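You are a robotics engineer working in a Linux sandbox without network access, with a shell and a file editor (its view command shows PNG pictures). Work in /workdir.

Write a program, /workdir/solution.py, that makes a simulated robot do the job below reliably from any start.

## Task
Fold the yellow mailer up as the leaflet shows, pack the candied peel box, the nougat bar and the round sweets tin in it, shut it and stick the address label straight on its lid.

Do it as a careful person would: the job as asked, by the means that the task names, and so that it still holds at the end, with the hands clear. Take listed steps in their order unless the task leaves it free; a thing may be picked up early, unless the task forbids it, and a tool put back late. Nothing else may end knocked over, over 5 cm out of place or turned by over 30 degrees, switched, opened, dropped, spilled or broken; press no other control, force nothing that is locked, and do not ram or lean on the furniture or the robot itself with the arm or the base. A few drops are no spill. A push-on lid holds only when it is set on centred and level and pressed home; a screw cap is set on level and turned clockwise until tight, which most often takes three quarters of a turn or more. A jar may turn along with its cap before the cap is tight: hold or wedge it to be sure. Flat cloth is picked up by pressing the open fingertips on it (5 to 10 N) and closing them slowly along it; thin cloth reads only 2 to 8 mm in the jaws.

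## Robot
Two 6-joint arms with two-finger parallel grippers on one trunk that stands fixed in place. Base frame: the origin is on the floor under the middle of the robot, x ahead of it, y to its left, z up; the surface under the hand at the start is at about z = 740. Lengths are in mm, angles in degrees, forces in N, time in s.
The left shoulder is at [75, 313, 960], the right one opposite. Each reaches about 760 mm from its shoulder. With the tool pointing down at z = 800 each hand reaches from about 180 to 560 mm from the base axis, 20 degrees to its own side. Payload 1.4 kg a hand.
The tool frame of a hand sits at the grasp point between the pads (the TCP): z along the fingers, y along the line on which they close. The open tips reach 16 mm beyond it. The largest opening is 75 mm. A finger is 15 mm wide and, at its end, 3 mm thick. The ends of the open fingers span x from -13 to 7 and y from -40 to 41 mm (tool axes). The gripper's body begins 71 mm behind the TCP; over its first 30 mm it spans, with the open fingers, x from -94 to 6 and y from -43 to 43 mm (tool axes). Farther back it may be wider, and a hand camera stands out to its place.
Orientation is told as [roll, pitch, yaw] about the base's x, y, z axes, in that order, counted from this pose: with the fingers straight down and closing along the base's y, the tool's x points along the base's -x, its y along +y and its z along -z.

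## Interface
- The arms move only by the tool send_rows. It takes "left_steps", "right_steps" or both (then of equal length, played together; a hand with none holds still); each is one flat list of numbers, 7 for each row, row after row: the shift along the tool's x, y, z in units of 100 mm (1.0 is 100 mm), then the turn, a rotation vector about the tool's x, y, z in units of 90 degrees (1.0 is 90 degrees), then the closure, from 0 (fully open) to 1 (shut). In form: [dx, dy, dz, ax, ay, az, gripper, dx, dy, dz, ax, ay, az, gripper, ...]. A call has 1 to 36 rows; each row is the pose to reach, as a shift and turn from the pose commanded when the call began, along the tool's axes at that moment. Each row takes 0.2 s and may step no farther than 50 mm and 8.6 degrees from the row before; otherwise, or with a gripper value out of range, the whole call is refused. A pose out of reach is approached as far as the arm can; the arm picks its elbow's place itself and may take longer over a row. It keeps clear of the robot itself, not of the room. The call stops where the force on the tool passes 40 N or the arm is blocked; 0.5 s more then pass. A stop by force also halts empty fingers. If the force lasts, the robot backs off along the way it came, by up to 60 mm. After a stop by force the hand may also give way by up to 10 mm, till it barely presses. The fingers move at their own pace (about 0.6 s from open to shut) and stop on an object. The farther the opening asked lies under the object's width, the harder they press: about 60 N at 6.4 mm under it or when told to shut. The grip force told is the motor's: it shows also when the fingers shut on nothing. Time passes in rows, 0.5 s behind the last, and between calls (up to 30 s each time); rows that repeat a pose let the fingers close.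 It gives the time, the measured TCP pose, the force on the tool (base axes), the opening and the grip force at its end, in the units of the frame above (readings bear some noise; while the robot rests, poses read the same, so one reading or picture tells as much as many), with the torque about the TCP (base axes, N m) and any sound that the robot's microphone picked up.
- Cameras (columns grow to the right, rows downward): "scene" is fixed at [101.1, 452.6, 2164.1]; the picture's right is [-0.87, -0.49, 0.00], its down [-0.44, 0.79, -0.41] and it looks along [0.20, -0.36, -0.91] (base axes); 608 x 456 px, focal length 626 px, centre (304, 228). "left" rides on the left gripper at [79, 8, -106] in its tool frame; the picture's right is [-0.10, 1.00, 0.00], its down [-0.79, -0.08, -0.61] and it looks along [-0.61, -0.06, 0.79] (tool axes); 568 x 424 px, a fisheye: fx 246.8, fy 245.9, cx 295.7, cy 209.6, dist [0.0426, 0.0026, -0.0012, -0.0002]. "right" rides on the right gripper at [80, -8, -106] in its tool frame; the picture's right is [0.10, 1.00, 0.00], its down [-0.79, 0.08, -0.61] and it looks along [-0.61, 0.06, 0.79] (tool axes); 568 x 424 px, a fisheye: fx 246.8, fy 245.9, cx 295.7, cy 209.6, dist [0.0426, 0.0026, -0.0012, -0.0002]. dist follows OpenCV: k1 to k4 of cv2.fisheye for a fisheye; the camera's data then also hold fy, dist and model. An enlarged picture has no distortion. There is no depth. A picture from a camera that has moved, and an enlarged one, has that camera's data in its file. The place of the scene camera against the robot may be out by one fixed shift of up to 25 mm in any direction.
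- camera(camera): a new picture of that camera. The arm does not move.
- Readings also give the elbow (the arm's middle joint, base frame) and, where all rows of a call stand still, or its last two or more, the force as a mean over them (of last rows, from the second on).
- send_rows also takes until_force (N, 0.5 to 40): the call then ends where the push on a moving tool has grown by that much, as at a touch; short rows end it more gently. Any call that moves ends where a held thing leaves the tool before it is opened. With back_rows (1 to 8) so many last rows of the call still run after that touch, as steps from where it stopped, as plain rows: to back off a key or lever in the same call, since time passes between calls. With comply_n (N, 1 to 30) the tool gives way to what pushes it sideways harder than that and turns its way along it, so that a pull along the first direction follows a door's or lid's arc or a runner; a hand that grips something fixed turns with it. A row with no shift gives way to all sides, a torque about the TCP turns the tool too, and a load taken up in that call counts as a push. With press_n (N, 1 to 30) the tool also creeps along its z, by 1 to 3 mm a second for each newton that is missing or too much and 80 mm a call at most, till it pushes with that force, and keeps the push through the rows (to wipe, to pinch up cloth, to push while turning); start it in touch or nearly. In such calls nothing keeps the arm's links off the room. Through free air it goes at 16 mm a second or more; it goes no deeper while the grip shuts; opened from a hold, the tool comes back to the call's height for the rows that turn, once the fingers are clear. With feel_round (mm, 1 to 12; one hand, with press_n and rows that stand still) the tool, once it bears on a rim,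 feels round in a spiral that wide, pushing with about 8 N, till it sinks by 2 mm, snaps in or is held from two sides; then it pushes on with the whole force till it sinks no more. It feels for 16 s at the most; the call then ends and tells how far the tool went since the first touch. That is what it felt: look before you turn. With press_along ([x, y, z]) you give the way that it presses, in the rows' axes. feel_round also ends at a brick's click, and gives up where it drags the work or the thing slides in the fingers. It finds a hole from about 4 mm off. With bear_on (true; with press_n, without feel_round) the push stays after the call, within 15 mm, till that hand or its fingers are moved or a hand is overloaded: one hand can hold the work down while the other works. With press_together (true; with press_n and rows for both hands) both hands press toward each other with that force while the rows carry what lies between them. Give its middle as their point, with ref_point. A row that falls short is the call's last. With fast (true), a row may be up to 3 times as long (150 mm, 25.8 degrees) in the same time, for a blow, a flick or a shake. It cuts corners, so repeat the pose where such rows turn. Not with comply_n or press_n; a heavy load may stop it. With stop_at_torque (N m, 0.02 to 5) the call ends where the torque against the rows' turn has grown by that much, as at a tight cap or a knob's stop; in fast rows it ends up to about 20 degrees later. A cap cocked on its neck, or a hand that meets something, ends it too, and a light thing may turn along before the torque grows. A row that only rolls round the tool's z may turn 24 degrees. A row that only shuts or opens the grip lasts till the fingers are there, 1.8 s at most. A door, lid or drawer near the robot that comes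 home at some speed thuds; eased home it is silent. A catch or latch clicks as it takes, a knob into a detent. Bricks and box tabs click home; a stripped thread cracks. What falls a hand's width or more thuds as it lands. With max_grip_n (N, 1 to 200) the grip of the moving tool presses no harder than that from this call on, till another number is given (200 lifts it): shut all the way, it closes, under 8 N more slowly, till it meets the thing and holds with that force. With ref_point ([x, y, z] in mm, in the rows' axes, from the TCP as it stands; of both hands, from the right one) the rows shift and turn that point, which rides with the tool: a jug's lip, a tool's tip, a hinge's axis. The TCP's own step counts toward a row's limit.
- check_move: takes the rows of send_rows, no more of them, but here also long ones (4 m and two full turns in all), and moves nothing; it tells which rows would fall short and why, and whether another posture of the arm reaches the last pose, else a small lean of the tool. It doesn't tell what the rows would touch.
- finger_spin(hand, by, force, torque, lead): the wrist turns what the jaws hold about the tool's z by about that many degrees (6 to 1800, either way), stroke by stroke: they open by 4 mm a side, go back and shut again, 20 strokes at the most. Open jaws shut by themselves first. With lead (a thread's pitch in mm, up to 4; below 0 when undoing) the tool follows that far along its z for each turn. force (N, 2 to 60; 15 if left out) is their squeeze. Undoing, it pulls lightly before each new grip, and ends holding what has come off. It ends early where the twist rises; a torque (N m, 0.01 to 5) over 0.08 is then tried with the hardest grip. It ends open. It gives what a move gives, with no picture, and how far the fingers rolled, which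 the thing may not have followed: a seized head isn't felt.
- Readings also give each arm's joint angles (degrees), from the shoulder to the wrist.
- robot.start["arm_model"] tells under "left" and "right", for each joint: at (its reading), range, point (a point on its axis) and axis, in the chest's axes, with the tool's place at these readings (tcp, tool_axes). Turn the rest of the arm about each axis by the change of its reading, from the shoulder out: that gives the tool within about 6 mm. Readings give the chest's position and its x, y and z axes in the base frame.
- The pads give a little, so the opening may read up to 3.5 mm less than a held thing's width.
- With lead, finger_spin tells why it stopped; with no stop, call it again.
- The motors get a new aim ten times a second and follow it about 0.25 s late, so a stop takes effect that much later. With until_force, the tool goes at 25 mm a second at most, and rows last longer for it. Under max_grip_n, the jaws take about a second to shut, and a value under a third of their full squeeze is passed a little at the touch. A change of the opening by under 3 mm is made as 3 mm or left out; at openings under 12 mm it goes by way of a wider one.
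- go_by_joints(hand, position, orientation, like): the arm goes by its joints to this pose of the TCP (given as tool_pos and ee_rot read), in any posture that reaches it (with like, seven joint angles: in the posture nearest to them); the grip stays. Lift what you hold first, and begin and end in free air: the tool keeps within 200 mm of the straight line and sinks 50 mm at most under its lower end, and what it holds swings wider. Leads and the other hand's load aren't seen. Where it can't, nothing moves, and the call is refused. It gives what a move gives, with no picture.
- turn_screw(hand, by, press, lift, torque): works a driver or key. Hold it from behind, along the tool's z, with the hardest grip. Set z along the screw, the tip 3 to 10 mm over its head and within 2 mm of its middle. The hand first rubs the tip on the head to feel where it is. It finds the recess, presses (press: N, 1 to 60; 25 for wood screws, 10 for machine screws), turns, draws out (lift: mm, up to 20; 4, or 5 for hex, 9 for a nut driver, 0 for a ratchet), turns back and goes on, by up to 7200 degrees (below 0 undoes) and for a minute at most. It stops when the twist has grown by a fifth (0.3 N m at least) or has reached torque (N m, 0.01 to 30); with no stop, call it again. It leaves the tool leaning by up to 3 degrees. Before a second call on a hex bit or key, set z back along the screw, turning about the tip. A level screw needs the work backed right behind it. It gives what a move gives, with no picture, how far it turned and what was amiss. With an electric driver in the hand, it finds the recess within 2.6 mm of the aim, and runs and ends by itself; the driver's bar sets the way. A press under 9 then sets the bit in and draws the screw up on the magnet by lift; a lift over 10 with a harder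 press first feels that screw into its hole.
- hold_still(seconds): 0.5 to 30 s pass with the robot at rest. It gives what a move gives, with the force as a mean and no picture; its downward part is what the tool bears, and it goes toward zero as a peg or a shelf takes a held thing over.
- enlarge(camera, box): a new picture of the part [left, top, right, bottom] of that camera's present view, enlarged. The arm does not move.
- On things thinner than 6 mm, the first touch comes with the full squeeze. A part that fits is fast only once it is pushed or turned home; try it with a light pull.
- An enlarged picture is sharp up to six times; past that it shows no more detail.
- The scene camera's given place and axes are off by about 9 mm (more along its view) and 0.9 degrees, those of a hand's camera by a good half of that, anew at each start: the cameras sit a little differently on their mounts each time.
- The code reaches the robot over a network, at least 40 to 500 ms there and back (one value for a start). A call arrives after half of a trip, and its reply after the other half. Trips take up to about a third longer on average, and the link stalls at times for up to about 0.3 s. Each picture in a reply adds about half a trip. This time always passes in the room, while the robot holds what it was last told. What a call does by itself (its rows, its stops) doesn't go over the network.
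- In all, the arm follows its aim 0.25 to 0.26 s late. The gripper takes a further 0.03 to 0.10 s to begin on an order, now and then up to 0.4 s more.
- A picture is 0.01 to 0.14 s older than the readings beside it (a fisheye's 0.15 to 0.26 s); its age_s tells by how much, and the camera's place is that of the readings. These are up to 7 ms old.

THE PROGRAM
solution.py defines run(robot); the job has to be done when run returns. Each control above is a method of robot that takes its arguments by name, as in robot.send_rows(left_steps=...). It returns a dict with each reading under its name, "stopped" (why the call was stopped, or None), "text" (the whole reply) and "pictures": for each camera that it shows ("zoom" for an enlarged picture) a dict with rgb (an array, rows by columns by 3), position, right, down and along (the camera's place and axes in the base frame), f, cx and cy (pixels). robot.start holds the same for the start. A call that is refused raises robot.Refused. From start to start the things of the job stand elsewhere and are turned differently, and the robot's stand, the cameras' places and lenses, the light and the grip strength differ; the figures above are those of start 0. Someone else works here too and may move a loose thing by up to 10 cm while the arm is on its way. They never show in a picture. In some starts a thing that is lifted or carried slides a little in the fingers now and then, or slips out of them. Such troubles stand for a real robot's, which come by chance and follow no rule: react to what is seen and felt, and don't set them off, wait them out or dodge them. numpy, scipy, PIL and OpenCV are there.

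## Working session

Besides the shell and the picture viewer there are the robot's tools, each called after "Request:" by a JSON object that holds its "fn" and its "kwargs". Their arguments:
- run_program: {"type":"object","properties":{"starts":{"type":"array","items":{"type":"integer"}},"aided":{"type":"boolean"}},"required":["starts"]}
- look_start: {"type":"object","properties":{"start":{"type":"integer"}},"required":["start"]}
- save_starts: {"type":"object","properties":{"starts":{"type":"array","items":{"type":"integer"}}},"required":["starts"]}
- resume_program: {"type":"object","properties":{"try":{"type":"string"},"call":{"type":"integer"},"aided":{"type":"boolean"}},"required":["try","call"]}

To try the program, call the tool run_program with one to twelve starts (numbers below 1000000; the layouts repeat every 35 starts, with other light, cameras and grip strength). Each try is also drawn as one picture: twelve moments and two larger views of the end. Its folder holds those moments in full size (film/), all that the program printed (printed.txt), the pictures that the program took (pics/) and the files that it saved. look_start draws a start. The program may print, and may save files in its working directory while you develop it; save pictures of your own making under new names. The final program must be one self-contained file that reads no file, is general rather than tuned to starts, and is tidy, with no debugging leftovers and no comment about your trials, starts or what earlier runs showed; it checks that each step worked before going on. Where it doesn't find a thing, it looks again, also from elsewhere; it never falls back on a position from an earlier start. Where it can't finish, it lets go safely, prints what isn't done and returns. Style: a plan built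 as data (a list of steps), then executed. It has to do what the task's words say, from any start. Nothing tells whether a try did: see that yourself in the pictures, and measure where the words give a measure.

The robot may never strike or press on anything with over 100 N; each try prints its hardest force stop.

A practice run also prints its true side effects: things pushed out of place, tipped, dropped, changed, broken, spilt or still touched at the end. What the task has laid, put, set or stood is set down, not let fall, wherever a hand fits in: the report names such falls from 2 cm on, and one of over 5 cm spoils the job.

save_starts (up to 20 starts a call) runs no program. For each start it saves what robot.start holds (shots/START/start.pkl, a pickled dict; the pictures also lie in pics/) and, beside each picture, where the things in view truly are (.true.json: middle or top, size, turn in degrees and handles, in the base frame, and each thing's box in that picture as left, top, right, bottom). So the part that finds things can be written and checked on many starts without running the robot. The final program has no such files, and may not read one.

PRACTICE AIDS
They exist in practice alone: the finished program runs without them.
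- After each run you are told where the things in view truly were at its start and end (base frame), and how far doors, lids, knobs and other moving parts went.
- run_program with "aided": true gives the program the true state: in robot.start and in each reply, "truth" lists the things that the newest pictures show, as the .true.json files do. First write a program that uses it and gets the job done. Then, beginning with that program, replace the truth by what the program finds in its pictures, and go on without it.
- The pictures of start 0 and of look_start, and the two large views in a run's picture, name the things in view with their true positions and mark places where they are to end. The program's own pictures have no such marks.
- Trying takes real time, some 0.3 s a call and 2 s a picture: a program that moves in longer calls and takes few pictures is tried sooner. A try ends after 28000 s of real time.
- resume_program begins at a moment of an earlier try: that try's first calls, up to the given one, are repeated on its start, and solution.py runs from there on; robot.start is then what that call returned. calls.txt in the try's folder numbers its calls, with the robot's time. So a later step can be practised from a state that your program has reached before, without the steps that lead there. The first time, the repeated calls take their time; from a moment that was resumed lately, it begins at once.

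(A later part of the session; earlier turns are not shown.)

Request:
{"fn": "run_program", "kwargs": {"starts": [28,123,115,135,148,149,162,30,47,65], "aided": true}}

```text
start 28: the program ran to its end; ended at 1844 s after 729 calls; force stops 0; side effects: none; picture: runs/091_start28/film.png
truly, at the start (base frame, mm): yellow mailer middle [323.0, 4.0, 741.0], turned -80.0 degrees; candied peel box middle [435.0, 417.0, 757.0], turned -11.0 degrees; yellow mailer inside top [327.0, 5.0, 743.0], turned -80.0 degrees; nougat bar middle [445.0, 496.0, 757.0], turned -4.0 degrees; round sweets tin middle [425.0, 338.0, 757.0], turned -7.0 degrees; address label middle [387.0, -367.0, 815.0], turned -65.0 degrees; yellow mailer front wall middle [234.0, -12.0, 741.0], turned to 0.0 degrees (shut 90.0, open 0.0); yellow mailer right front ear middle [255.0, -119.0, 741.0], turned to -0.0 degrees (shut 90.0, open 0.0); yellow mailer right outer wall middle [345.0, -119.0, 741.0], turned to -0.0 degrees (shut 90.0, open 0.0); yellow mailer right wall top middle [352.0, -158.0, 741.0], turned to 0.0 degrees (shut 90.0, open 0.0); yellow mailer back wall middle [412.0, 20.0, 741.0], turned to -0.0 degrees (shut 90.0, open 0.0); yellow mailer left front ear middle [216.0, 95.0, 741.0], turned to -0.0 degrees (shut 90.0, open 0.0); yellow mailer right back ear middle [430.0, -87.0, 741.0], turned to 0.0 degrees (shut 90.0, open 0.0); yellow mailer left outer wall middle [300.0, 127.0, 741.0], turned to -0.0 degrees (shut 90.0, open 0.0); yellow mailer right inner wall middle [360.0, -197.0, 741.0], turned to 0.0 degrees (shut 90.0, open 0.0); yellow mailer left back ear middle [391.0, 127.0, 741.0], turned to 0.0 degrees (shut 90.0, open 0.0)
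truly, at the end (base frame, mm): yellow mailer middle [431.0, 30.0, 741.0], turned -70.0 degrees; nougat bar middle [421.0, 30.0, 768.0], turned -70.0 degrees; address label middle [451.0, 2.0, 814.0], turned -72.0 degrees; label feeder middle [425.0, -349.0, 777.0], turned -65.0 degrees; order board middle [435.0, 418.0, 744.0], turned -7.0 degrees; yellow mailer left wall top middle [401.0, 110.0, 814.0], turned to 90.5 degrees (shut 90.0, open 0.0); blue t-shirt middle [641.0, -350.0, 776.0], its own corners (two of the hem, then the upper outer ends) [[562.0, -355.0, 745.0], [634.0, -347.0, 745.0], [690.0, -449.0, 745.0], [586.0, -274.0, 745.0]], the middle of its top edge [725.0, -373.0, 749.0], 20% lying open; yellow mailer left outer wall middle [400.0, 113.0, 778.0], turned to 89.6 degrees (shut 90.0, open 0.0)
truly, parts that move: yellow mailer front wall turns from 90 (shut) to 0 (open) degrees: 0 at the start, 0 to 140 on the way, 89.3 at the end; yellow mailer right front ear turns from 90 (shut) to 0 (open) degrees: -0 at the start, -7.2 to 162.3 on the way, 89.7 at the end; yellow mailer right outer wall turns from 90 (shut) to 0 (open) degrees: -0 at the start, -0 to 90.4 on the way, 89.6 at the end; yellow mailer right wall top turns from 90 (shut) to 0 (open) degrees: 0 at the start, -0.2 to 90.6 on the way, 89.2 at the end; yellow mailer back wall turns from 90 (shut) to 0 (open) degrees: -0 at the start, -0 to 141.2 on the way, 91 at the end; yellow mailer left front ear turns from 90 (shut) to 0 (open) degrees: -0 at the start, -7.2 to 159.4 on the way, 89.6 at the end; yellow mailer right back ear turns from 90 (shut) to 0 (open) degrees: 0 at the start, -10.3 to 159.9 on the way, 89.5 at the end; yellow mailer left outer wall turns from 90 (shut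) to 0 (open) degrees: -0 at the start, -0 to 90.4 on the way, 89.6 at the end
all done

start 123: the program ran to its end; ended at 217 s after 113 calls; force stops 0; side effects: none; picture: runs/091_start123/film.png
truly, at the start (base frame, mm): yellow mailer middle [387.0, -3.0, 741.0], turned -113.0 degrees; candied peel box middle [334.0, 364.0, 757.0], turned 102.0 degrees; yellow mailer inside top [390.0, -5.0, 743.0], turned -113.0 degrees; nougat bar middle [257.0, 342.0, 757.0], turned 109.0 degrees; round sweets tin middle [411.0, 386.0, 757.0], turned 106.0 degrees; address label middle [371.0, -424.0, 815.0], turned -82.0 degrees; yellow mailer right outer wall middle [337.0, -118.0, 741.0], turned to -0.0 degrees (shut 90.0, open 0.0); yellow mailer right wall top middle [321.0, -155.0, 741.0], turned to 0.0 degrees (shut 90.0, open 0.0); yellow mailer right front ear middle [262.0, -68.0, 741.0], turned to -0.0 degrees (shut 90.0, open 0.0); yellow mailer right inner wall middle [306.0, -191.0, 741.0], turned to 0.0 degrees (shut 90.0, open 0.0); yellow mailer right back ear middle [425.0, -139.0, 741.0], turned to 0.0 degrees (shut 90.0, open 0.0); yellow mailer left front ear middle [348.0, 132.0, 741.0], turned to -0.0 degrees (shut 90.0, open 0.0); order board middle [334.0, 364.0, 744.0], turned 106.0 degrees; yellow mailer left inner wall middle [468.0, 184.0, 741.0], turned to 0.0 degrees (shut 90.0, open 0.0); yellow mailer front wall middle [304.0, 32.0, 741.0], turned to 0.0 degrees (shut 90.0, open 0.0); yellow mailer left wall top middle [452.0, 148.0, 741.0], turned to 0.0 degrees (shut 90.0, open 0.0)
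truly, at the end (base frame, mm): yellow mailer middle [387.0, -3.0, 741.0], turned -113.0 degrees; candied peel box middle [334.0, 364.0, 757.0], turned 102.0 degrees; yellow mailer inside top [390.0, -5.0, 743.0], turned -113.0 degrees; nougat bar middle [257.0, 342.0, 757.0], turned 109.0 degrees; round sweets tin middle [411.0, 386.0, 757.0], turned 106.0 degrees; address label middle [371.0, -424.0, 815.0], turned -82.0 degrees; label feeder middle [413.0, -418.0, 777.0], turned -82.0 degrees; order board middle [334.0, 364.0, 744.0], turned 106.0 degrees; yellow mailer right inner wall middle [306.0, -191.0, 741.0], turned to 0.0 degrees (shut 90.0, open 0.0); yellow mailer right wall top middle [321.0, -155.0, 741.0], turned to 0.0 degrees (shut 90.0, open 0.0); yellow mailer right outer wall middle [337.0, -118.0, 741.0], turned to -0.0 degrees (shut 90.0, open 0.0); yellow mailer left front ear middle [348.0, 132.0, 741.0], turned to -0.0 degrees (shut 90.0, open 0.0); yellow mailer right back ear middle [425.0, -139.0, 741.0], turned to 0.0 degrees (shut 90.0, open 0.0); yellow mailer left inner wall middle [468.0, 184.0, 741.0], turned to 0.0 degrees (shut 90.0, open 0.0)
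truly, parts that move: yellow mailer right outer wall turns from 90 (shut) to 0 (open) degrees: -0 at the start, -0 to -0 on the way, -0 at the end; yellow mailer right wall top turns from 90 (shut) to 0 (open) degrees: 0 at the start, 0 to 0 on the way, 0 at the end; yellow mailer right front ear turns from 90 (shut) to 0 (open) degrees: -0 at the start, -0 to -0 on the way, -0 at the end; yellow mailer right inner wall turns from 90 (shut) to 0 (open) degrees: 0 at the start, 0 to 0 on the way, 0 at the end; yellow mailer right back ear turns from 90 (shut) to 0 (open) degrees: 0 at the start, 0 to 0 on the way, 0 at the end; yellow mailer left front ear turns from 90 (shut) to 0 (open) degrees: -0 at the start, -0 to -0 on the way, -0 at the end; yellow mailer left inner wall turns from 90 (shut) to 0 (open) degrees: 0 at the start, 0 to 0 on the way, 0 at the end; yellow mailer front wall turns from 90 (shut) to 0 (open) degrees: 0 at the start, 0 to 0 on the way, 0 at the end
stopped 2 Trouble('the mailer is not to be seen')

start 115: the program ran to its end; ended at 1442 s after 665 calls; force stops 0; side effects: none; picture: runs/091_start115/film.png
truly, at the start (base frame, mm): yellow mailer middle [404.0, -48.0, 741.0], turned -58.0 degrees; candied peel box middle [422.0, 312.0, 757.0], turned -164.0 degrees; yellow mailer inside top [408.0, -46.0, 743.0], turned -58.0 degrees; nougat bar middle [449.0, 237.0, 757.0], turned -157.0 degrees; round sweets tin middle [395.0, 387.0, 757.0], turned -160.0 degrees; address label middle [345.0, -495.0, 815.0], turned -62.0 degrees; yellow mailer left inner wall middle [295.0, 124.0, 741.0], turned to 0.0 degrees (shut 90.0, open 0.0); yellow mailer left wall top middle [316.0, 91.0, 741.0], turned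 to 0.0 degrees (shut 90.0, open 0.0); order board middle [422.0, 312.0, 744.0], turned -160.0 degrees; yellow mailer left back ear middle [421.0, 91.0, 741.0], turned to 0.0 degrees (shut 90.0, open 0.0); yellow mailer left outer wall middle [338.0, 58.0, 741.0], turned to -0.0 degrees (shut 90.0, open 0.0); yellow mailer front wall middle [328.0, -96.0, 741.0], turned to 0.0 degrees (shut 90.0, open 0.0); yellow mailer left front ear middle [271.0, -3.0, 741.0], turned to -0.0 degrees (shut 90.0, open 0.0); yellow mailer left lid wing middle [500.0, 135.0, 741.0], turned to 0.0 degrees (shut 90.0, open 0.0); yellow mailer right front ear middle [387.0, -188.0, 741.0], turned to -0.0 degrees (shut 90.0, open 0.0); yellow mailer back wall middle [481.0, 0.0, 741.0], turned to -0.0 degrees (shut 90.0, open 0.0)
truly, at the end (base frame, mm): yellow mailer middle [405.0, 16.0, 741.0], turned -66.0 degrees; nougat bar middle [395.0, 15.0, 768.0], turned 114.0 degrees; address label middle [416.0, -6.0, 814.0], turned -66.0 degrees; label feeder middle [383.0, -475.0, 777.0], turned -62.0 degrees; order board middle [423.0, 312.0, 744.0], turned -160.0 degrees; yellow mailer left wall top middle [370.0, 94.0, 815.0], turned to 87.7 degrees (shut 90.0, open 0.0); yellow mailer left outer wall middle [369.0, 97.0, 778.0], turned to 89.6 degrees (shut 90.0, open 0.0); yellow mailer left inner wall middle [372.0, 91.0, 779.0], turned to 91.7 degrees (shut 90.0, open 0.0); yellow mailer left lid wing middle [376.0, 87.0, 785.0], turned to 91.0 degrees (shut 90.0, open 0.0)
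truly, parts that move: yellow mailer left inner wall turns from 90 (shut) to 0 (open) degrees: 0 at the start, 0 to 121.1 on the way, 91.7 at the end; yellow mailer left wall top turns from 90 (shut) to 0 (open) degrees: 0 at the start, -0.4 to 89.8 on the way, 87.7 at the end; yellow mailer left back ear turns from 90 (shut) to 0 (open) degrees: 0 at the start, -6 to 147.3 on the way, 89.5 at the end; yellow mailer left outer wall turns from 90 (shut) to 0 (open) degrees: -0 at the start, -0 to 91.2 on the way, 89.6 at the end; yellow mailer front wall turns from 90 (shut) to 0 (open) degrees: 0 at the start, 0 to 138.1 on the way, 89.3 at the end; yellow mailer left front ear turns from 90 (shut) to 0 (open) degrees: -0 at the start, -4.6 to 156.7 on the way, 89.5 at the end; yellow mailer left lid wing turns from 90 (shut) to 0 (open) degrees: 0 at the start, 0 to 154.7 on the way, 91 at the end; yellow mailer right front ear turns from 90 (shut) to 0 (open) degrees: -0 at the start, -4.6 to 163.6 on the way, 89.7 at the end
all done

start 135: the program ran to its end; ended at 755 s after 373 calls; force stops 0; side effects: none; picture: runs/091_start135/film.png
truly, at the start (base frame, mm): yellow mailer middle [380.0, -89.0, 741.0], turned -116.0 degrees; candied peel box middle [397.0, 297.0, 757.0], turned -65.0 degrees; yellow mailer inside top [384.0, -90.0, 743.0], turned -116.0 degrees; nougat bar middle [467.0, 336.0, 757.0], turned -58.0 degrees; round sweets tin middle [327.0, 259.0, 757.0], turned -61.0 degrees; address label middle [372.0, -456.0, 815.0], turned -62.0 degrees; yellow mailer right front ear middle [253.0, -148.0, 741.0], turned to -0.0 degrees (shut 90.0, open 0.0); yellow mailer front wall middle [299.0, -49.0, 741.0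], turned to 0.0 degrees (shut 90.0, open 0.0); yellow mailer left front ear middle [348.0, 48.0, 741.0], turned to -0.0 degrees (shut 90.0, open 0.0); yellow mailer right outer wall middle [326.0, -201.0, 741.0], turned to -0.0 degrees (shut 90.0, open 0.0); yellow mailer right wall top middle [308.0, -237.0, 741.0], turned to 0.0 degrees (shut 90.0, open 0.0); yellow mailer right back ear middle [413.0, -226.0, 741.0], turned to 0.0 degrees (shut 90.0, open 0.0); yellow mailer back wall middle [462.0, -128.0, 741.0], turned to -0.0 degrees (shut 90.0, open 0.0); yellow mailer right inner wall middle [291.0, -272.0, 741.0], turned to 0.0 degrees (shut 90.0, open 0.0); yellow mailer left wall top middle [452.0, 60.0, 741.0], turned to 0.0 degrees (shut 90.0, open 0.0); yellow mailer left inner wall middle [470.0, 95.0, 741.0], turned to 0.0 degrees (shut 90.0, open 0.0)
truly, at the end (base frame, mm): yellow mailer middle [395.0, 15.0, 741.0], turned -89.0 degrees; candied peel box middle [397.0, 297.0, 757.0], turned -65.0 degrees; yellow mailer inside top [399.0, 15.0, 743.0], turned -89.0 degrees; nougat bar middle [467.0, 336.0, 757.0], turned -58.0 degrees; round sweets tin middle [327.0, 259.0, 757.0], turned -61.0 degrees; address label middle [372.0, -456.0, 815.0], turned -62.0 degrees; label feeder middle [410.0, -436.0, 777.0], turned -62.0 degrees; order board middle [397.0, 297.0, 744.0], turned -61.0 degrees; yellow mailer right inner wall middle [400.0, -187.0, 755.0], turned to 19.9 degrees (shut 90.0, open 0.0); yellow mailer right wall top middle [399.0, -150.0, 742.0], turned to 0.7 degrees (shut 90.0, open 0.0); yellow mailer left lid wing middle [452.0, 120.0, 866.0], turned to 1.1 degrees (shut 90.0, open 0.0); yellow mailer left wall top middle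 [393.0, 100.0, 815.0], turned to 87.4 degrees (shut 90.0, open 0.0); yellow mailer left front ear middle [362.0, 99.0, 777.0], turned to 89.5 degrees (shut 90.0, open 0.0)
truly, parts that move: yellow mailer right front ear turns from 90 (shut) to 0 (open) degrees: -0 at the start, -4 to 163.1 on the way, 97 at the end; yellow mailer front wall turns from 90 (shut) to 0 (open) degrees: 0 at the start, 0 to 137.7 on the way, 87.9 at the end; yellow mailer left front ear turns from 90 (shut) to 0 (open) degrees: -0 at the start, -4 to 160 on the way, 89.5 at the end; yellow mailer right outer wall turns from 90 (shut) to 0 (open) degrees: -0 at the start, -0.1 to 0.3 on the way, 0.3 at the end; yellow mailer right wall top turns from 90 (shut) to 0 (open) degrees: 0 at the start, -0.6 to 1 on the way, 0.7 at the end; yellow mailer right back ear turns from 90 (shut) to 0 (open) degrees: 0 at the start, -6.9 to 0.6 on the way, -0.9 at the end; yellow mailer back wall turns from 90 (shut) to 0 (open) degrees: -0 at the start, -0 to 139.6 on the way, 87.9 at the end; yellow mailer right inner wall turns from 90 (shut) to 0 (open) degrees: 0 at the start, 0 to 45.8 on the way, 19.9 at the end
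stopped 14 Trouble('it did not work in 4 tries')

start 148: the program ran to its end; ended at 1328 s after 689 calls; force stops 0; side effects: none; picture: runs/091_start148/film.png
truly, at the start (base frame, mm): yellow mailer middle [415.0, -6.0, 741.0], turned -105.0 degrees; candied peel box middle [537.0, 341.0, 757.0], turned -136.0 degrees; yellow mailer inside top [419.0, -7.0, 743.0], turned -105.0 degrees; nougat bar middle [596.0, 287.0, 757.0], turned -129.0 degrees; round sweets tin middle [478.0, 395.0, 757.0], turned -132.0 degrees; address label middle [448.0, -449.0, 815.0], turned -55.0 degrees; label feeder middle [483.0, -425.0, 777.0], turned -55.0 degrees; yellow mailer right inner wall middle [361.0, -203.0, 741.0], turned to 0.0 degrees (shut 90.0, open 0.0); yellow mailer right wall top middle [371.0, -165.0, 741.0], turned to 0.0 degrees (shut 90.0, open 0.0); yellow mailer right outer wall middle [382.0, -127.0, 741.0], turned to -0.0 degrees (shut 90.0, open 0.0); order board middle [537.0, 341.0, 744.0], turned -132.0 degrees; yellow mailer right front ear middle [300.0, -88.0, 741.0], turned to -0.0 degrees (shut 90.0, open 0.0); yellow mailer right back ear middle [472.0, -135.0, 741.0], turned to 0.0 degrees (shut 90.0, open 0.0); yellow mailer right lid wing middle [560.0, -154.0, 741.0], turned to 0.0 degrees (shut 90.0, open 0.0)
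truly, at the end (base frame, mm): nougat bar middle [400.0, 5.0, 768.0], turned 108.0 degrees; address label middle [414.0, -26.0, 814.0], turned -70.0 degrees; label feeder middle [483.0, -425.0, 777.0], turned -55.0 degrees; order board middle [537.0, 341.0, 744.0], turned -132.0 degrees; yellow mailer left wall top middle [376.0, 74.0, 815.0], turned to 90.1 degrees (shut 90.0, open 0.0)
truly, parts that move: yellow mailer right inner wall turns from 90 (shut) to 0 (open) degrees: 0 at the start, 0 to 133 on the way, 86.4 at the end; yellow mailer right wall top turns from 90 (shut) to 0 (open) degrees: 0 at the start, -0.5 to 94.1 on the way, 93 at the end; yellow mailer right outer wall turns from 90 (shut) to 0 (open) degrees: -0 at the start, -0.1 to 90.4 on the way, 89.6 at the end; yellow mailer right front ear turns from 90 (shut) to 0 (open) degrees: -0 at the start, -6.2 to 163 on the way, 89.6 at the end; yellow mailer right back ear turns from 90 (shut) to 0 (open) degrees: 0 at the start, -6 to 158 on the way, 89.5 at the end; yellow mailer right lid wing turns from 90 (shut) to 0 (open) degrees: 0 at the start, 0 to 155.4 on the way, 91.4 at the end; yellow mailer left inner wall turns from 90 (shut) to 0 (open) degrees: 0 at the start, 0 to 126.5 on the way, 89.4 at the end; yellow mailer left front ear turns from 90 (shut) to 0 (open) degrees: -0 at the start, -6.2 to 169 on the way, 89.7 at the end
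all done

start 149: the program ran to its end; ended at 1357 s after 714 calls; force stops 0; side effects: none; picture: runs/091_start149/film.png
truly, at the start (base frame, mm): yellow mailer middle [435.0, 34.0, 741.0], turned -84.0 degrees; candied peel box middle [438.0, 418.0, 757.0], turned -110.0 degrees; yellow mailer inside top [439.0, 34.0, 743.0], turned -84.0 degrees; nougat bar middle [515.0, 396.0, 757.0], turned -103.0 degrees; round sweets tin middle [361.0, 440.0, 757.0], turned -106.0 degrees; address label middle [381.0, -294.0, 815.0], turned -79.0 degrees; label feeder middle [423.0, -286.0, 777.0], turned -79.0 degrees; yellow mailer right inner wall middle [458.0, -169.0, 741.0], turned to 0.0 degrees (shut 90.0, open 0.0); order board middle [438.0, 418.0, 744.0], turned -106.0 degrees; yellow mailer right wall top middle [453.0, -130.0, 741.0], turned to 0.0 degrees (shut 90.0, open 0.0); yellow mailer right front ear middle [359.0, -85.0, 741.0], turned to -0.0 degrees (shut 90.0, open 0.0); yellow mailer right outer wall middle [449.0, -90.0, 741.0], turned to -0.0 degrees (shut 90.0, open 0.0); yellow mailer left inner wall middle [412.0, 237.0, 741.0], turned to 0.0 degrees (shut 90.0, open 0.0); yellow mailer right back ear middle [536.0, -64.0, 741.0], turned to 0.0 degrees (shut 90.0, open 0.0)
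truly, at the end (base frame, mm): yellow mailer middle [416.0, 14.0, 741.0], turned -66.0 degrees; nougat bar middle [407.0, 16.0, 768.0], turned 115.0 degrees; address label middle [426.0, -4.0, 814.0], turned -65.0 degrees; order board middle [438.0, 418.0, 744.0], turned -106.0 degrees; label feeder middle [423.0, -286.0, 777.0], turned -79.0 degrees; yellow mailer left wall top middle [381.0, 91.0, 815.0], turned to 87.1 degrees (shut 90.0, open 0.0); yellow mailer left outer wall middle [380.0, 95.0, 778.0], turned to 89.6 degrees (shut 90.0, open 0.0); yellow mailer left inner wall middle [383.0, 88.0, 779.0], turned to 92.3 degrees (shut 90.0, open 0.0); yellow mailer left lid wing middle [387.0, 85.0, 785.0], turned to 89.2 degrees (shut 90.0, open 0.0)
truly, parts that move: yellow mailer right inner wall turns from 90 (shut) to 0 (open) degrees: 0 at the start, 0 to 106.9 on the way, 90.3 at the end; yellow mailer right wall top turns from 90 (shut) to 0 (open) degrees: 0 at the start, -0.4 to 98.1 on the way, 89.1 at the end; yellow mailer right front ear turns from 90 (shut) to 0 (open) degrees: -0 at the start, -4.8 to 163.5 on the way, 89.6 at the end; yellow mailer right outer wall turns from 90 (shut) to 0 (open) degrees: -0 at the start, -0.2 to 90.4 on the way, 89.6 at the end; yellow mailer left inner wall turns from 90 (shut) to 0 (open) degrees: 0 at the start, 0 to 123.8 on the way, 92.3 at the end; yellow mailer right back ear turns from 90 (shut) to 0 (open) degrees: 0 at the start, -7.5 to 162.6 on the way, 89.5 at the end; yellow mailer left wall top turns from 90 (shut) to 0 (open) degrees: 0 at the start, -0.8 to 89.2 on the way, 87.1 at the end; yellow mailer left front ear turns from 90 (shut) to 0 (open) degrees: -0 at the start, -4.8 to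 162.7 on the way, 89.6 at the end
all done

start 162: the program ran to its end; ended at 1377 s after 663 calls; force stops 0; side effects: none; picture: runs/091_start162/film.png
truly, at the start (base frame, mm): yellow mailer middle [469.0, -90.0, 741.0], turned -101.0 degrees; candied peel box middle [519.0, 311.0, 757.0], turned 70.0 degrees; yellow mailer inside top [473.0, -91.0, 743.0], turned -101.0 degrees; nougat bar middle [442.0, 334.0, 757.0], turned 77.0 degrees; round sweets tin middle [596.0, 289.0, 757.0], turned 74.0 degrees; address label middle [528.0, -420.0, 815.0], turned -92.0 degrees; yellow mailer right front ear middle [361.0, -180.0, 741.0], turned to -0.0 degrees (shut 90.0, open 0.0); yellow mailer front wall middle [381.0, -73.0, 741.0], turned to 0.0 degrees (shut 90.0, open 0.0); yellow mailer right outer wall middle [445.0, -213.0, 741.0], turned to -0.0 degrees (shut 90.0, open 0.0); yellow mailer right wall top middle [438.0, -252.0, 741.0], turned to 0.0 degrees (shut 90.0, open 0.0); yellow mailer left front ear middle [403.0, 34.0, 741.0], turned to -0.0 degrees (shut 90.0, open 0.0); yellow mailer right inner wall middle [430.0, -291.0, 741.0], turned to 0.0 degrees (shut 90.0, open 0.0); yellow mailer right back ear middle [536.0, -214.0, 741.0], turned to 0.0 degrees (shut 90.0, open 0.0); yellow mailer left outer wall middle [493.0, 32.0, 741.0], turned to -0.0 degrees (shut 90.0, open 0.0); yellow mailer back wall middle [558.0, -108.0, 741.0], turned to -0.0 degrees (shut 90.0, open 0.0); yellow mailer left wall top middle [501.0, 71.0, 741.0], turned to 0.0 degrees (shut 90.0, open 0.0)
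truly, at the end (base frame, mm): yellow mailer middle [398.0, 18.0, 741.0], turned -91.0 degrees; nougat bar middle [391.0, 18.0, 768.0], turned -91.0 degrees; address label middle [405.0, -3.0, 814.0], turned -90.0 degrees; order board middle [519.0, 311.0, 744.0], turned 74.0 degrees; label feeder middle [571.0, -421.0, 777.0], turned -92.0 degrees; yellow mailer left wall top middle [400.0, 103.0, 815.0], turned to 88.5 degrees (shut 90.0, open 0.0); yellow mailer left front ear middle [370.0, 104.0, 777.0], turned to 89.5 degrees (shut 90.0, open 0.0); yellow mailer left outer wall middle [400.0, 107.0, 778.0], turned to 89.6 degrees (shut 90.0, open 0.0); yellow mailer left inner wall middle [400.0, 99.0, 779.0], turned to 91.0 degrees (shut 90.0, open 0.0); yellow mailer left lid wing middle [402.0, 95.0, 785.0], turned to 90.7 degrees (shut 90.0, open 0.0)
truly, parts that move: yellow mailer right front ear turns from 90 (shut) to 0 (open) degrees: -0 at the start, -5.2 to 163.7 on the way, 89.5 at the end; yellow mailer front wall turns from 90 (shut) to 0 (open) degrees: 0 at the start, 0 to 138.6 on the way, 89.3 at the end; yellow mailer right outer wall turns from 90 (shut) to 0 (open) degrees: -0 at the start, -0 to 90.4 on the way, 89.6 at the end; yellow mailer right wall top turns from 90 (shut) to 0 (open) degrees: 0 at the start, -0.4 to 90.2 on the way, 89.9 at the end; yellow mailer left front ear turns from 90 (shut) to 0 (open) degrees: -0 at the start, -5.2 to 166.8 on the way, 89.5 at the end; yellow mailer right inner wall turns from 90 (shut) to 0 (open) degrees: 0 at the start, 0 to 132.1 on the way, 89.5 at the end; yellow mailer right back ear turns from 90 (shut) to 0 (open) degrees: 0 at the start, -6.7 to 162.3 on the way, 89.5 at the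 end; yellow mailer left outer wall turns from 90 (shut) to 0 (open) degrees: -0 at the start, -0.1 to 90.8 on the way, 89.6 at the end
all done

start 30: the program ran to its end; ended at 1348 s after 606 calls; force stops 0; side effects: none; picture: runs/091_start30/film.png
truly, at the start (base frame, mm): yellow mailer middle [380.0, -89.0, 741.0], turned -116.0 degrees; candied peel box middle [397.0, 297.0, 757.0], turned -65.0 degrees; yellow mailer inside top [384.0, -90.0, 743.0], turned -116.0 degrees; nougat bar middle [467.0, 336.0, 757.0], turned -58.0 degrees; round sweets tin middle [327.0, 258.0, 757.0], turned -61.0 degrees; address label middle [372.0, -456.0, 815.0], turned -62.0 degrees; yellow mailer front wall middle [299.0, -49.0, 741.0], turned to 0.0 degrees (shut 90.0, open 0.0); yellow mailer right front ear middle [252.0, -148.0, 741.0], turned to -0.0 degrees (shut 90.0, open 0.0); yellow mailer right outer wall middle [325.0, -201.0, 741.0], turned to -0.0 degrees (shut 90.0, open 0.0); yellow mailer right wall top middle [308.0, -237.0, 741.0], turned to 0.0 degrees (shut 90.0, open 0.0); yellow mailer back wall middle [462.0, -128.0, 741.0], turned to -0.0 degrees (shut 90.0, open 0.0); yellow mailer right back ear middle [413.0, -226.0, 741.0], turned to 0.0 degrees (shut 90.0, open 0.0); yellow mailer left front ear middle [348.0, 48.0, 741.0], turned to -0.0 degrees (shut 90.0, open 0.0); yellow mailer right inner wall middle [291.0, -272.0, 741.0], turned to 0.0 degrees (shut 90.0, open 0.0); yellow mailer left outer wall middle [435.0, 24.0, 741.0], turned to -0.0 degrees (shut 90.0, open 0.0); yellow mailer left back ear middle [508.0, -30.0, 741.0], turned to 0.0 degrees (shut 90.0, open 0.0)
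truly, at the end (base frame, mm): yellow mailer middle [403.0, 22.0, 741.0], turned -64.0 degrees; nougat bar middle [395.0, 19.0, 768.0], turned -63.0 degrees; address label middle [413.0, 5.0, 814.0], turned -65.0 degrees; label feeder middle [410.0, -436.0, 777.0], turned -62.0 degrees; order board middle [397.0, 297.0, 744.0], turned -61.0 degrees; yellow mailer left wall top middle [365.0, 98.0, 815.0], turned to 89.6 degrees (shut 90.0, open 0.0); yellow mailer left outer wall middle [364.0, 101.0, 778.0], turned to 89.6 degrees (shut 90.0, open 0.0); yellow mailer left inner wall middle [367.0, 95.0, 779.0], turned to 89.8 degrees (shut 90.0, open 0.0); yellow mailer left lid wing middle [370.0, 92.0, 785.0], turned to 89.2 degrees (shut 90.0, open 0.0); yellow mailer left front ear middle [338.0, 85.0, 777.0], turned to 89.6 degrees (shut 90.0, open 0.0)
truly, parts that move: yellow mailer front wall turns from 90 (shut) to 0 (open) degrees: 0 at the start, 0 to 138.5 on the way, 89.3 at the end; yellow mailer right front ear turns from 90 (shut) to 0 (open) degrees: -0 at the start, -5.1 to 162.9 on the way, 89.6 at the end; yellow mailer right outer wall turns from 90 (shut) to 0 (open) degrees: -0 at the start, -0.1 to 90.4 on the way, 89.6 at the end; yellow mailer right wall top turns from 90 (shut) to 0 (open) degrees: 0 at the start, -0.5 to 94.1 on the way, 93.2 at the end; yellow mailer back wall turns from 90 (shut) to 0 (open) degrees: -0 at the start, -0 to 138.2 on the way, 91 at the end; yellow mailer right back ear turns from 90 (shut) to 0 (open) degrees: 0 at the start, -5.1 to 158.2 on the way, 89.5 at the end; yellow mailer left front ear turns from 90 (shut) to 0 (open) degrees: -0 at the start, -5.1 to 160.6 on the way, 89.6 at the end; yellow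 mailer right inner wall turns from 90 (shut) to 0 (open) degrees: 0 at the start, 0 to 131.6 on the way, 86.2 at the end
all done

start 47: the program ran to its end; ended at 1171 s after 587 calls; force stops 0; side effects: none; picture: runs/091_start47/film.png
truly, at the start (base frame, mm): yellow mailer middle [369.0, -47.0, 741.0], turned -120.0 degrees; candied peel box middle [438.0, 334.0, 757.0], turned 175.0 degrees; yellow mailer inside top [372.0, -49.0, 743.0], turned -120.0 degrees; nougat bar middle [436.0, 254.0, 757.0], turned -178.0 degrees; round sweets tin middle [440.0, 414.0, 757.0], turned 179.0 degrees; address label middle [326.0, -414.0, 815.0], turned -68.0 degrees; yellow mailer right front ear middle [237.0, -97.0, 741.0], turned to -0.0 degrees (shut 90.0, open 0.0); yellow mailer right outer wall middle [307.0, -155.0, 741.0], turned to -0.0 degrees (shut 90.0, open 0.0); yellow mailer front wall middle [291.0, -2.0, 741.0], turned to 0.0 degrees (shut 90.0, open 0.0); yellow mailer right wall top middle [287.0, -190.0, 741.0], turned to 0.0 degrees (shut 90.0, open 0.0); order board middle [438.0, 334.0, 744.0], turned 179.0 degrees; yellow mailer left front ear middle [346.0, 92.0, 741.0], turned to -0.0 degrees (shut 90.0, open 0.0); yellow mailer right inner wall middle [267.0, -224.0, 741.0], turned to 0.0 degrees (shut 90.0, open 0.0); yellow mailer right back ear middle [392.0, -186.0, 741.0], turned to 0.0 degrees (shut 90.0, open 0.0); yellow mailer left inner wall middle [470.0, 130.0, 741.0], turned to 0.0 degrees (shut 90.0, open 0.0); yellow mailer left wall top middle [451.0, 96.0, 741.0], turned to 0.0 degrees (shut 90.0, open 0.0)
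truly, at the end (base frame, mm): yellow mailer middle [410.0, 25.0, 741.0], turned -64.0 degrees; yellow mailer inside top [413.0, 27.0, 743.0], turned -64.0 degrees; nougat bar middle [401.0, 33.0, 768.0], turned 115.0 degrees; address label middle [423.0, 2.0, 814.0], turned -65.0 degrees; label feeder middle [366.0, -398.0, 777.0], turned -68.0 degrees; order board middle [439.0, 334.0, 744.0], turned 179.0 degrees; yellow mailer left wall top middle [373.0, 102.0, 815.0], turned to 89.4 degrees (shut 90.0, open 0.0); yellow mailer left outer wall middle [371.0, 105.0, 778.0], turned to 89.6 degrees (shut 90.0, open 0.0); yellow mailer left inner wall middle [375.0, 99.0, 779.0], turned to 90.0 degrees (shut 90.0, open 0.0); yellow mailer left lid wing middle [378.0, 96.0, 785.0], turned to 89.2 degrees (shut 90.0, open 0.0); yellow mailer left front ear middle [346.0, 89.0, 777.0], turned to 89.5 degrees (shut 90.0, open 0.0)
truly, parts that move: yellow mailer right front ear turns from 90 (shut) to 0 (open) degrees: -0 at the start, -5.4 to 163.4 on the way, 89.6 at the end; yellow mailer right outer wall turns from 90 (shut) to 0 (open) degrees: -0 at the start, -0 to 90.4 on the way, 89.6 at the end; yellow mailer front wall turns from 90 (shut) to 0 (open) degrees: 0 at the start, 0 to 138.7 on the way, 89.3 at the end; yellow mailer right wall top turns from 90 (shut) to 0 (open) degrees: 0 at the start, -0.4 to 89.9 on the way, 89.4 at the end; yellow mailer left front ear turns from 90 (shut) to 0 (open) degrees: -0 at the start, -5.4 to 161.1 on the way, 89.5 at the end; yellow mailer right inner wall turns from 90 (shut) to 0 (open) degrees: 0 at the start, -0.1 to 132.4 on the way, 90 at the end; yellow mailer right back ear turns from 90 (shut) to 0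 (open) degrees: 0 at the start, -7.6 to 152.4 on the way, 89.5 at the end; yellow mailer left inner wall turns from 90 (shut) to 0 (open) degrees: 0 at the start, 0 to 124.6 on the way, 90 at the end
all done

start 65: the program ran to its end; ended at 1735 s after 751 calls; force stops 0; side effects: none; picture: runs/091_start65/film.png
truly, at the start (base frame, mm): yellow mailer middle [380.0, -89.0, 741.0], turned -116.0 degrees; candied peel box middle [397.0, 297.0, 757.0], turned -65.0 degrees; yellow mailer inside top [384.0, -90.0, 743.0], turned -116.0 degrees; nougat bar middle [467.0, 336.0, 757.0], turned -58.0 degrees; round sweets tin middle [327.0, 259.0, 757.0], turned -61.0 degrees; address label middle [372.0, -456.0, 815.0], turned -62.0 degrees; yellow mailer front wall middle [299.0, -49.0, 741.0], turned to 0.0 degrees (shut 90.0, open 0.0); yellow mailer right front ear middle [253.0, -148.0, 741.0], turned to -0.0 degrees (shut 90.0, open 0.0); yellow mailer right outer wall middle [326.0, -201.0, 741.0], turned to -0.0 degrees (shut 90.0, open 0.0); yellow mailer left front ear middle [348.0, 48.0, 741.0], turned to -0.0 degrees (shut 90.0, open 0.0); yellow mailer right wall top middle [308.0, -237.0, 741.0], turned to 0.0 degrees (shut 90.0, open 0.0); yellow mailer right inner wall middle [291.0, -272.0, 741.0], turned to 0.0 degrees (shut 90.0, open 0.0); yellow mailer left outer wall middle [435.0, 24.0, 741.0], turned to -0.0 degrees (shut 90.0, open 0.0); yellow mailer back wall middle [462.0, -128.0, 741.0], turned to -0.0 degrees (shut 90.0, open 0.0); yellow mailer right back ear middle [413.0, -226.0, 741.0], turned to 0.0 degrees (shut 90.0, open 0.0); order board middle [397.0, 297.0, 744.0], turned -61.0 degrees
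truly, at the end (base frame, mm): yellow mailer middle [405.0, 20.0, 741.0], turned -63.0 degrees; nougat bar middle [396.0, 18.0, 768.0], turned -63.0 degrees; address label middle [421.0, -1.0, 814.0], turned -63.0 degrees; label feeder middle [410.0, -436.0, 777.0], turned -62.0 degrees; order board middle [397.0, 297.0, 744.0], turned -61.0 degrees; yellow mailer left wall top middle [366.0, 96.0, 815.0], turned to 87.4 degrees (shut 90.0, open 0.0); yellow mailer left outer wall middle [364.0, 99.0, 778.0], turned to 89.6 degrees (shut 90.0, open 0.0)
truly, parts that move: yellow mailer front wall turns from 90 (shut) to 0 (open) degrees: 0 at the start, 0 to 138.6 on the way, 89.3 at the end; yellow mailer right front ear turns from 90 (shut) to 0 (open) degrees: -0 at the start, -5.3 to 163.3 on the way, 89.7 at the end; yellow mailer right outer wall turns from 90 (shut) to 0 (open) degrees: -0 at the start, -0.6 to 90.4 on the way, 89.6 at the end; yellow mailer left front ear turns from 90 (shut) to 0 (open) degrees: -0 at the start, -5.3 to 159.2 on the way, 89.5 at the end; yellow mailer right wall top turns from 90 (shut) to 0 (open) degrees: 0 at the start, -0.4 to 90 on the way, 88.8 at the end; yellow mailer right inner wall turns from 90 (shut) to 0 (open) degrees: 0 at the start, 0 to 131.9 on the way, 90.7 at the end; yellow mailer left outer wall turns from 90 (shut) to 0 (open) degrees: -0 at the start, -0 to 91.1 on the way, 89.6 at the end; yellow mailer back wall turns from 90 (shut) to 0 (open) degrees: -0 at the start, -0 to 138.1 on the way, 91 at the end
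all done
```

```bash
cd /workdir && ls runs | tail -15 && cat runs/091_start123/log.txt | head -60
```

```text
083_start30
083_start31
084_start30
085_start30
086_start30
091_start115
091_start123
091_start135
091_start148
091_start149
091_start162
091_start28
091_start30
091_start47
091_start65
survey 283 284 0.3752226822371654 12
misfit [3.4 1.3 1.1 5.7 1.9 1.7 3.6 1.7 2.3 2.3 0.6 2.3] 2
== 0 calibrate the arms on the flat mailer call 43 t=87.9 box=387,-3,-113,t0
45 THING find scene ts tin 0.00 781,185,766,-35 | 411,386,749-766,y106,t0
47 THING find scene ts tin 0.00 781,186,766,-34 | 411,386,749-766,y106,t0
49 THING find left ts tin 0.92 398,380,766,105 | 411,386,749-766,y106,t0
51 THING find scene el box 0.01 335,383,766,-73 | 334,364,749-766,y102,t0
53 THING find scene el box 0.00 336,384,766,-70 | 334,364,749-766,y102,t0
55 THING find left el box 0.37 326,352,766,97 | 334,364,749-766,y102,t0
57 THING find left el box 0.91 324,361,766,101 | 334,364,749-766,y102,t0
60 THING find scene at bar 0.89 243,337,766,108 | 257,342,749-766,y109,t0
63 THING find scene  label 0.96 348,-423,815,-81 | 371,-424,814-816,y-82,t0
room 255.0 -347.0 180.0 660.0
== 1 find room for folding call 67 t=143.2 box=387,-3,-113,t0
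70 SEE 0.47 x=356 y=-31 yaw=-112 | box=387,-3,-113,t0
76 SEE 0.52 x=290 y=-145 yaw=-106 | box=387,-3,-113,t0
82 SEE 0.62 x=273 y=-201 yaw=-87 | box=387,-3,-113,t0
FAILED Traceback (most recent call last):
  File "/workdir/dev/steps.py", line 242, in carry_out
    if step(rig, *args):
       ~~~~^^^^^^^^^^^^
  File "/workdir/dev/steps.py", line 42, in raise_flap
    place_blank(rig, *room)
    ~~~~~~~~~~~^^^^^^^^^^^^
  File "/workdir/dev/steps.py", line 33, in place_blank
    state = see(rig)
  File "/workdir/dev/fold.py", line 22, in see
    raise Trouble('the mailer is not to be seen')
ctl.Trouble: the mailer is not to be seen

93 SEE 0.65 x=275 y=-201 yaw=-88 | box=387,-3,-113,t0
99 SEE 0.62 x=276 y=-201 yaw=-88 | box=387,-3,-113,t0
105 SEE 0.64 x=275 y=-202 yaw=-88 | box=387,-3,-113,t0
FAILED 2 Traceback (most recent call last):
  File "/workdir/dev/steps.py", line 242, in carry_out
    if step(rig, *args):
       ~~~~^^^^^^^^^^^^
  File "/workdir/dev/steps.py", line 42, in raise_flap
    place_blank(rig, *room)
    ~~~~~~~~~~~^^^^^^^^^^^^
  File "/workdir/dev/steps.py", line 33, in place_blank
    state = see(rig)
  File "/workdir/dev/fold.py", line 22, in see
    raise Trouble('the mailer is not to be seen')
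ctl.Trouble: the mailer is not to be seen

During handling of the above exception, another exception occurred:

Traceback (most recent call last):
  File "/workdir/dev/harness.py", line 101, in execute
    import steps; steps.carry_out(rig, step, args, tries)
                  ~~~~~~~~~~~~~~~^^^^^^^^^^^^^^^^^^^^^^^^
  File "/workdir/dev/steps.py", line 251, in carry_out
    see(rig)
    ~~~^^^^^
  File "/workdir/dev/fold.py", line 22, in see
    raise Trouble('the mailer is not to be seen')
ctl.Trouble: the mailer is not to be seen

== stopped call 105 t=208.1 box=387,-3,-113,t0
```

```bash
cd /workdir && wc -l dev/*.py && cat dev/vis.py
```

```text
    25 dev/base.py
    45 dev/build.py
   424 dev/ctl.py
    50 dev/dry.py
    41 dev/dryall.py
    13 dev/drysol.py
     8 dev/ed.py
    32 dev/fake.py
   390 dev/fold.py
    41 dev/geo.py
   154 dev/goods.py
   121 dev/harness.py
    79 dev/kin.py
   163 dev/label.py
   194 dev/lid.py
   208 dev/mailer.py
    14 dev/offl.py
    77 dev/plan.py
    14 dev/show.py
     9 dev/stats.py
   264 dev/steps.py
   142 dev/things.py
   154 dev/vis.py
    52 dev/wrap.py
     7 dev/wraps.py
  2721 total
from kin import *

TABLE = 740.        # height of the table's top
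CARD = 2.7          # thickness of the card


class View:
    """A picture with its camera; `pose` takes camera axes (right, down, along) to the base frame."""

    def __init__(self, picture):
        self.rgb = picture['rgb']
        R = Rot.from_matrix(np.array([picture['right'], picture['down'], picture['along']]).T).as_matrix()
        self.told = rigid(R, picture['position'])
        self.pose = self.told.copy()
        self.f = np.array([picture['f'], picture.get('fy', picture['f'])])
        self.centre = np.array([picture['cx'], picture['cy']]) - 0.5
        self.dist = picture.get('dist')
        smooth = cv2.GaussianBlur(self.rgb.astype(np.float32), (0, 0), 0.7)
        r, g, b = smooth[..., 0], smooth[..., 1], smooth[..., 2]
        self.bright = np.maximum(r, g)
        self.yellow = (g - b) / (r + g + b + 30) * 3

    def project(self, X, pose=None):
        pose = self.pose if pose is None else pose
        c = (np.asarray(X, float) - pose[:3, 3]) @ pose[:3, :3]
        if self.dist is None:
            return c[..., :2] / c[..., 2:] * self.f + self.centre
        r = np.hypot(c[..., 0], c[..., 1]) + 1e-9
        t = np.minimum(np.arctan2(r, c[..., 2]), 1.6)
        k = self.dist
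        d = t * (1 + t ** 2 * (k[0] + t ** 2 * (k[1] + t ** 2 * (k[2] + t ** 2 * k[3]))))
        return c[..., :2] * (d / r)[..., None] * self.f + self.centre

    def sample(self, image, px):
        px = np.asarray(px, np.float32)
        flat = px.reshape(px.shape[0], -1, 2)
        out = cv2.remap(image, flat[..., 0], flat[..., 1], cv2.INTER_LINEAR)
        return out.reshape(px.shape[:-1] + image.shape[2:])


# The right half of the flat blank's outline, in u and v.
HALF = [(0, -115.5), (7.5, -118.5), (11, -126.3), (84.9, -126.3), (84.9, -124.5), (109.5, -122.5), (134.4, -108.5), (134.4, -60.5),
        (130.5, -56.5), (86, -56.5), (86, -54.5), (93, -54.8), (161.3, -54.8), (161.3, -51), (237.9, -48), (237.9, 48), (161.3, 51),
        (161.3, 54.8), (93, 54.8), (86, 54.5), (86, 56.5), (130.5, 56.5), (134.4, 60.5), (134.4, 108.5), (109.5, 122.8), (84.9, 124.5), (84.9, 126.8),
        (76.6, 126.8), (76.6, 129), (88, 130.5), (99, 135), (110, 142), (125, 156), (140, 173), (140, 201.5), (76.6, 223.5), (76.6, 229.6),
        (71.8, 229.6), (71.8, 274), (70, 284), (65.5, 290.5), (58, 294.8), (49, 296), (0, 296)]
OUTLINE = np.array(HALF + [(-u, v) for u, v in HALF[-2:0:-1]])
BLANK = np.c_[OUTLINE, np.zeros(len(OUTLINE))]


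def edge_samples(polygon, step=5., shortest=10.):
    """Points along a counter-clockwise polygon's longer sides, with their outward normals."""
    points, normals = [], []
    for a, b in zip(polygon, np.roll(polygon, -1, 0)):
        length = np.linalg.norm(b - a)
        if length >= shortest:
            d = (b - a) / length
            for t in np.linspace(3, length - 3, int(length / step)):
                points.append(a + t * d)
                normals.append([d[1], -d[0]])
    return np.array(points), np.array(normals)


def blank_samples():
    p, n = edge_samples(OUTLINE)
    slit = (np.abs(np.abs(p[:, 1]) - 55.5) < 3) & (np.abs(p[:, 0]) < 138)
    tab = (np.abs(p[:, 0]) > 237) & (np.abs(np.abs(p[:, 1]) - 28) < 13)
    keep = ~slit & ~tab
    return np.c_[p[keep], np.full(keep.sum(), CARD)], np.c_[n[keep], np.zeros(keep.sum())]


def find_edges(view, pose, X, N, reach):
    """Where yellow ends near each model point: pixels, image normals and which were found."""
    px = view.project(X, pose)
    along = view.project(X + np.cross([0, 0, 1.], N), pose) - px
    n = np.c_[along[:, 1], -along[:, 0]]
    n /= np.linalg.norm(n, axis=1, keepdims=True) + 1e-9
    n *= np.sign(np.sum(n * (view.project(X + N, pose) - px), 1, keepdims=True))
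    ts = np.arange(-reach - 3, reach + 3.01, 0.5)
    line = px[:, None] + ts[None, :, None] * n[:, None]
    y, v = view.sample(view.yellow, line), view.sample(view.bright, line)
    drop = (y[:, 4:-8] - y[:, 8:-4]) * (np.minimum(v[:, :-12], v[:, 12:]) > 0.45 * v[:, :-12].clip(90))
    k = np.argmax(drop, 1).clip(1, drop.shape[1] - 2)
    i = np.arange(len(k))
    a, b, c = drop[i, k - 1], drop[i, k], drop[i, k + 1]
    t = ts[k + 6] + 0.5 * np.clip((a - c) / (2 * np.minimum(a - 2 * b + c, -1e-6)), -1, 1)
    return px + t[:, None] * n, n, (b > 0.1) & (b >= np.maximum(a, c))


def fit_camera(view, T, reaches=(20, 10, 5, 3, 2)):
    """Camera pose that lays the flat blank at T over its picture."""
    X, N = blank_samples()
    X, N = apply(T, X), N @ T[:3, :3].T
    pose = view.pose
    for reach in reaches:
        px, n, ok = find_edges(view, pose, X, N, reach)

        def errors(x):
            return np.r_[np.sum((view.project(X[ok], pose @ twist(x)) - px[ok]) * n[ok], 1), x * 0.003]
        fit = least_squares(errors, np.zeros(6), loss='cauchy', f_scale=reach / 5, x_scale=[1, 1, 1, .2, .2, .2])
        pose = pose @ twist(fit.x)
    return pose, fit.fun[:-6], ok


def flat_pose(x, y, yaw, z=TABLE):
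    return rigid(rot([0, 0, 1], yaw), [x, y, z])


def top_view(view, image, T, half, step):
    """The picture as seen from straight above on the plane z = 0 of T; rows run along v, columns along u."""
    uu, vv = np.meshgrid(np.arange(-half[0], half[0] + 1e-6, step), np.arange(-half[1], half[1] + 1e-6, step))
    return view.sample(image, view.project(apply(T, np.stack([uu, vv, 0 * uu], -1))))


def find_blank(view):
    """Pose of the flat blank, by its outline."""
    step, half, size = 5., 650, 330
    field = top_view(view, view.yellow * (view.bright > 60), flat_pose(400, 0, 0, TABLE + CARD), (half, half), step)
    field = np.clip(field, np.percentile(field[field > 0], 60), None).astype(np.float32)
    best = (-1, None)
    for yaw in range(0, 360, 3):
        shape = np.zeros((int(2 * size / step) + 1,) * 2, np.float32)
        corners = (OUTLINE @ rot([0, 0, 1], yaw)[:2, :2].T + size) / step
        cv2.fillPoly(shape, [np.round(corners * 16).astype(np.int32)], 1, shift=4)
        rim = cv2.dilate(shape, np.ones((11, 11))) - shape
        score = cv2.matchTemplate(field, shape / shape.sum() - rim / rim.sum(), cv2.TM_CCORR)
        _, top, _, (i, j) = cv2.minMaxLoc(score)
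        if top > best[0]:
            best = (top, flat_pose(400 - half + size + i * step, -half + size + j * step, yaw))
    return best[1]


def fingertips(view, tool, width):
    """The two fingertips in a hand camera's picture: model points (tool axes) and their pixels."""
    tips = np.array([[6, s * (width / 2 + 1), 16] for s in (-1, 1)])
    guess = view.project(apply(tool, tips))
    up = np.array([guess[1, 1] - guess[0, 1], guess[0, 0] - guess[1, 0]])
    up /= np.linalg.norm(up)
    dark = (view.bright < 0.42 * np.percentile(view.bright, 75)).astype(np.uint8)
    core = cv2.morphologyEx(dark, cv2.MORPH_OPEN, np.ones((7, 7)))
    labels = cv2.connectedComponents(core)[1]
    found = []
    for tip in tips:
        i, j = np.round(view.project(apply(tool, tip + [-8, 0, -22]))).astype(int)
        near = labels[max(j - 40, 0):j + 40, max(i - 60, 0):i + 60]
        if not near.any():
            return None
        finger = (labels == np.bincount(near[near > 0]).argmax()).astype(np.uint8)
        pts = np.argwhere(cv2.dilate(finger, np.ones((5, 5))) & dark)[:, ::-1].astype(float)
        height = pts @ up
        end = pts[height > height.max() - 3].mean(0)
        found.append(end + up * (height.max() - end @ up))
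    found = np.array(found)
    return (tips, found) if np.abs(found - guess).max() < 70 else None
```

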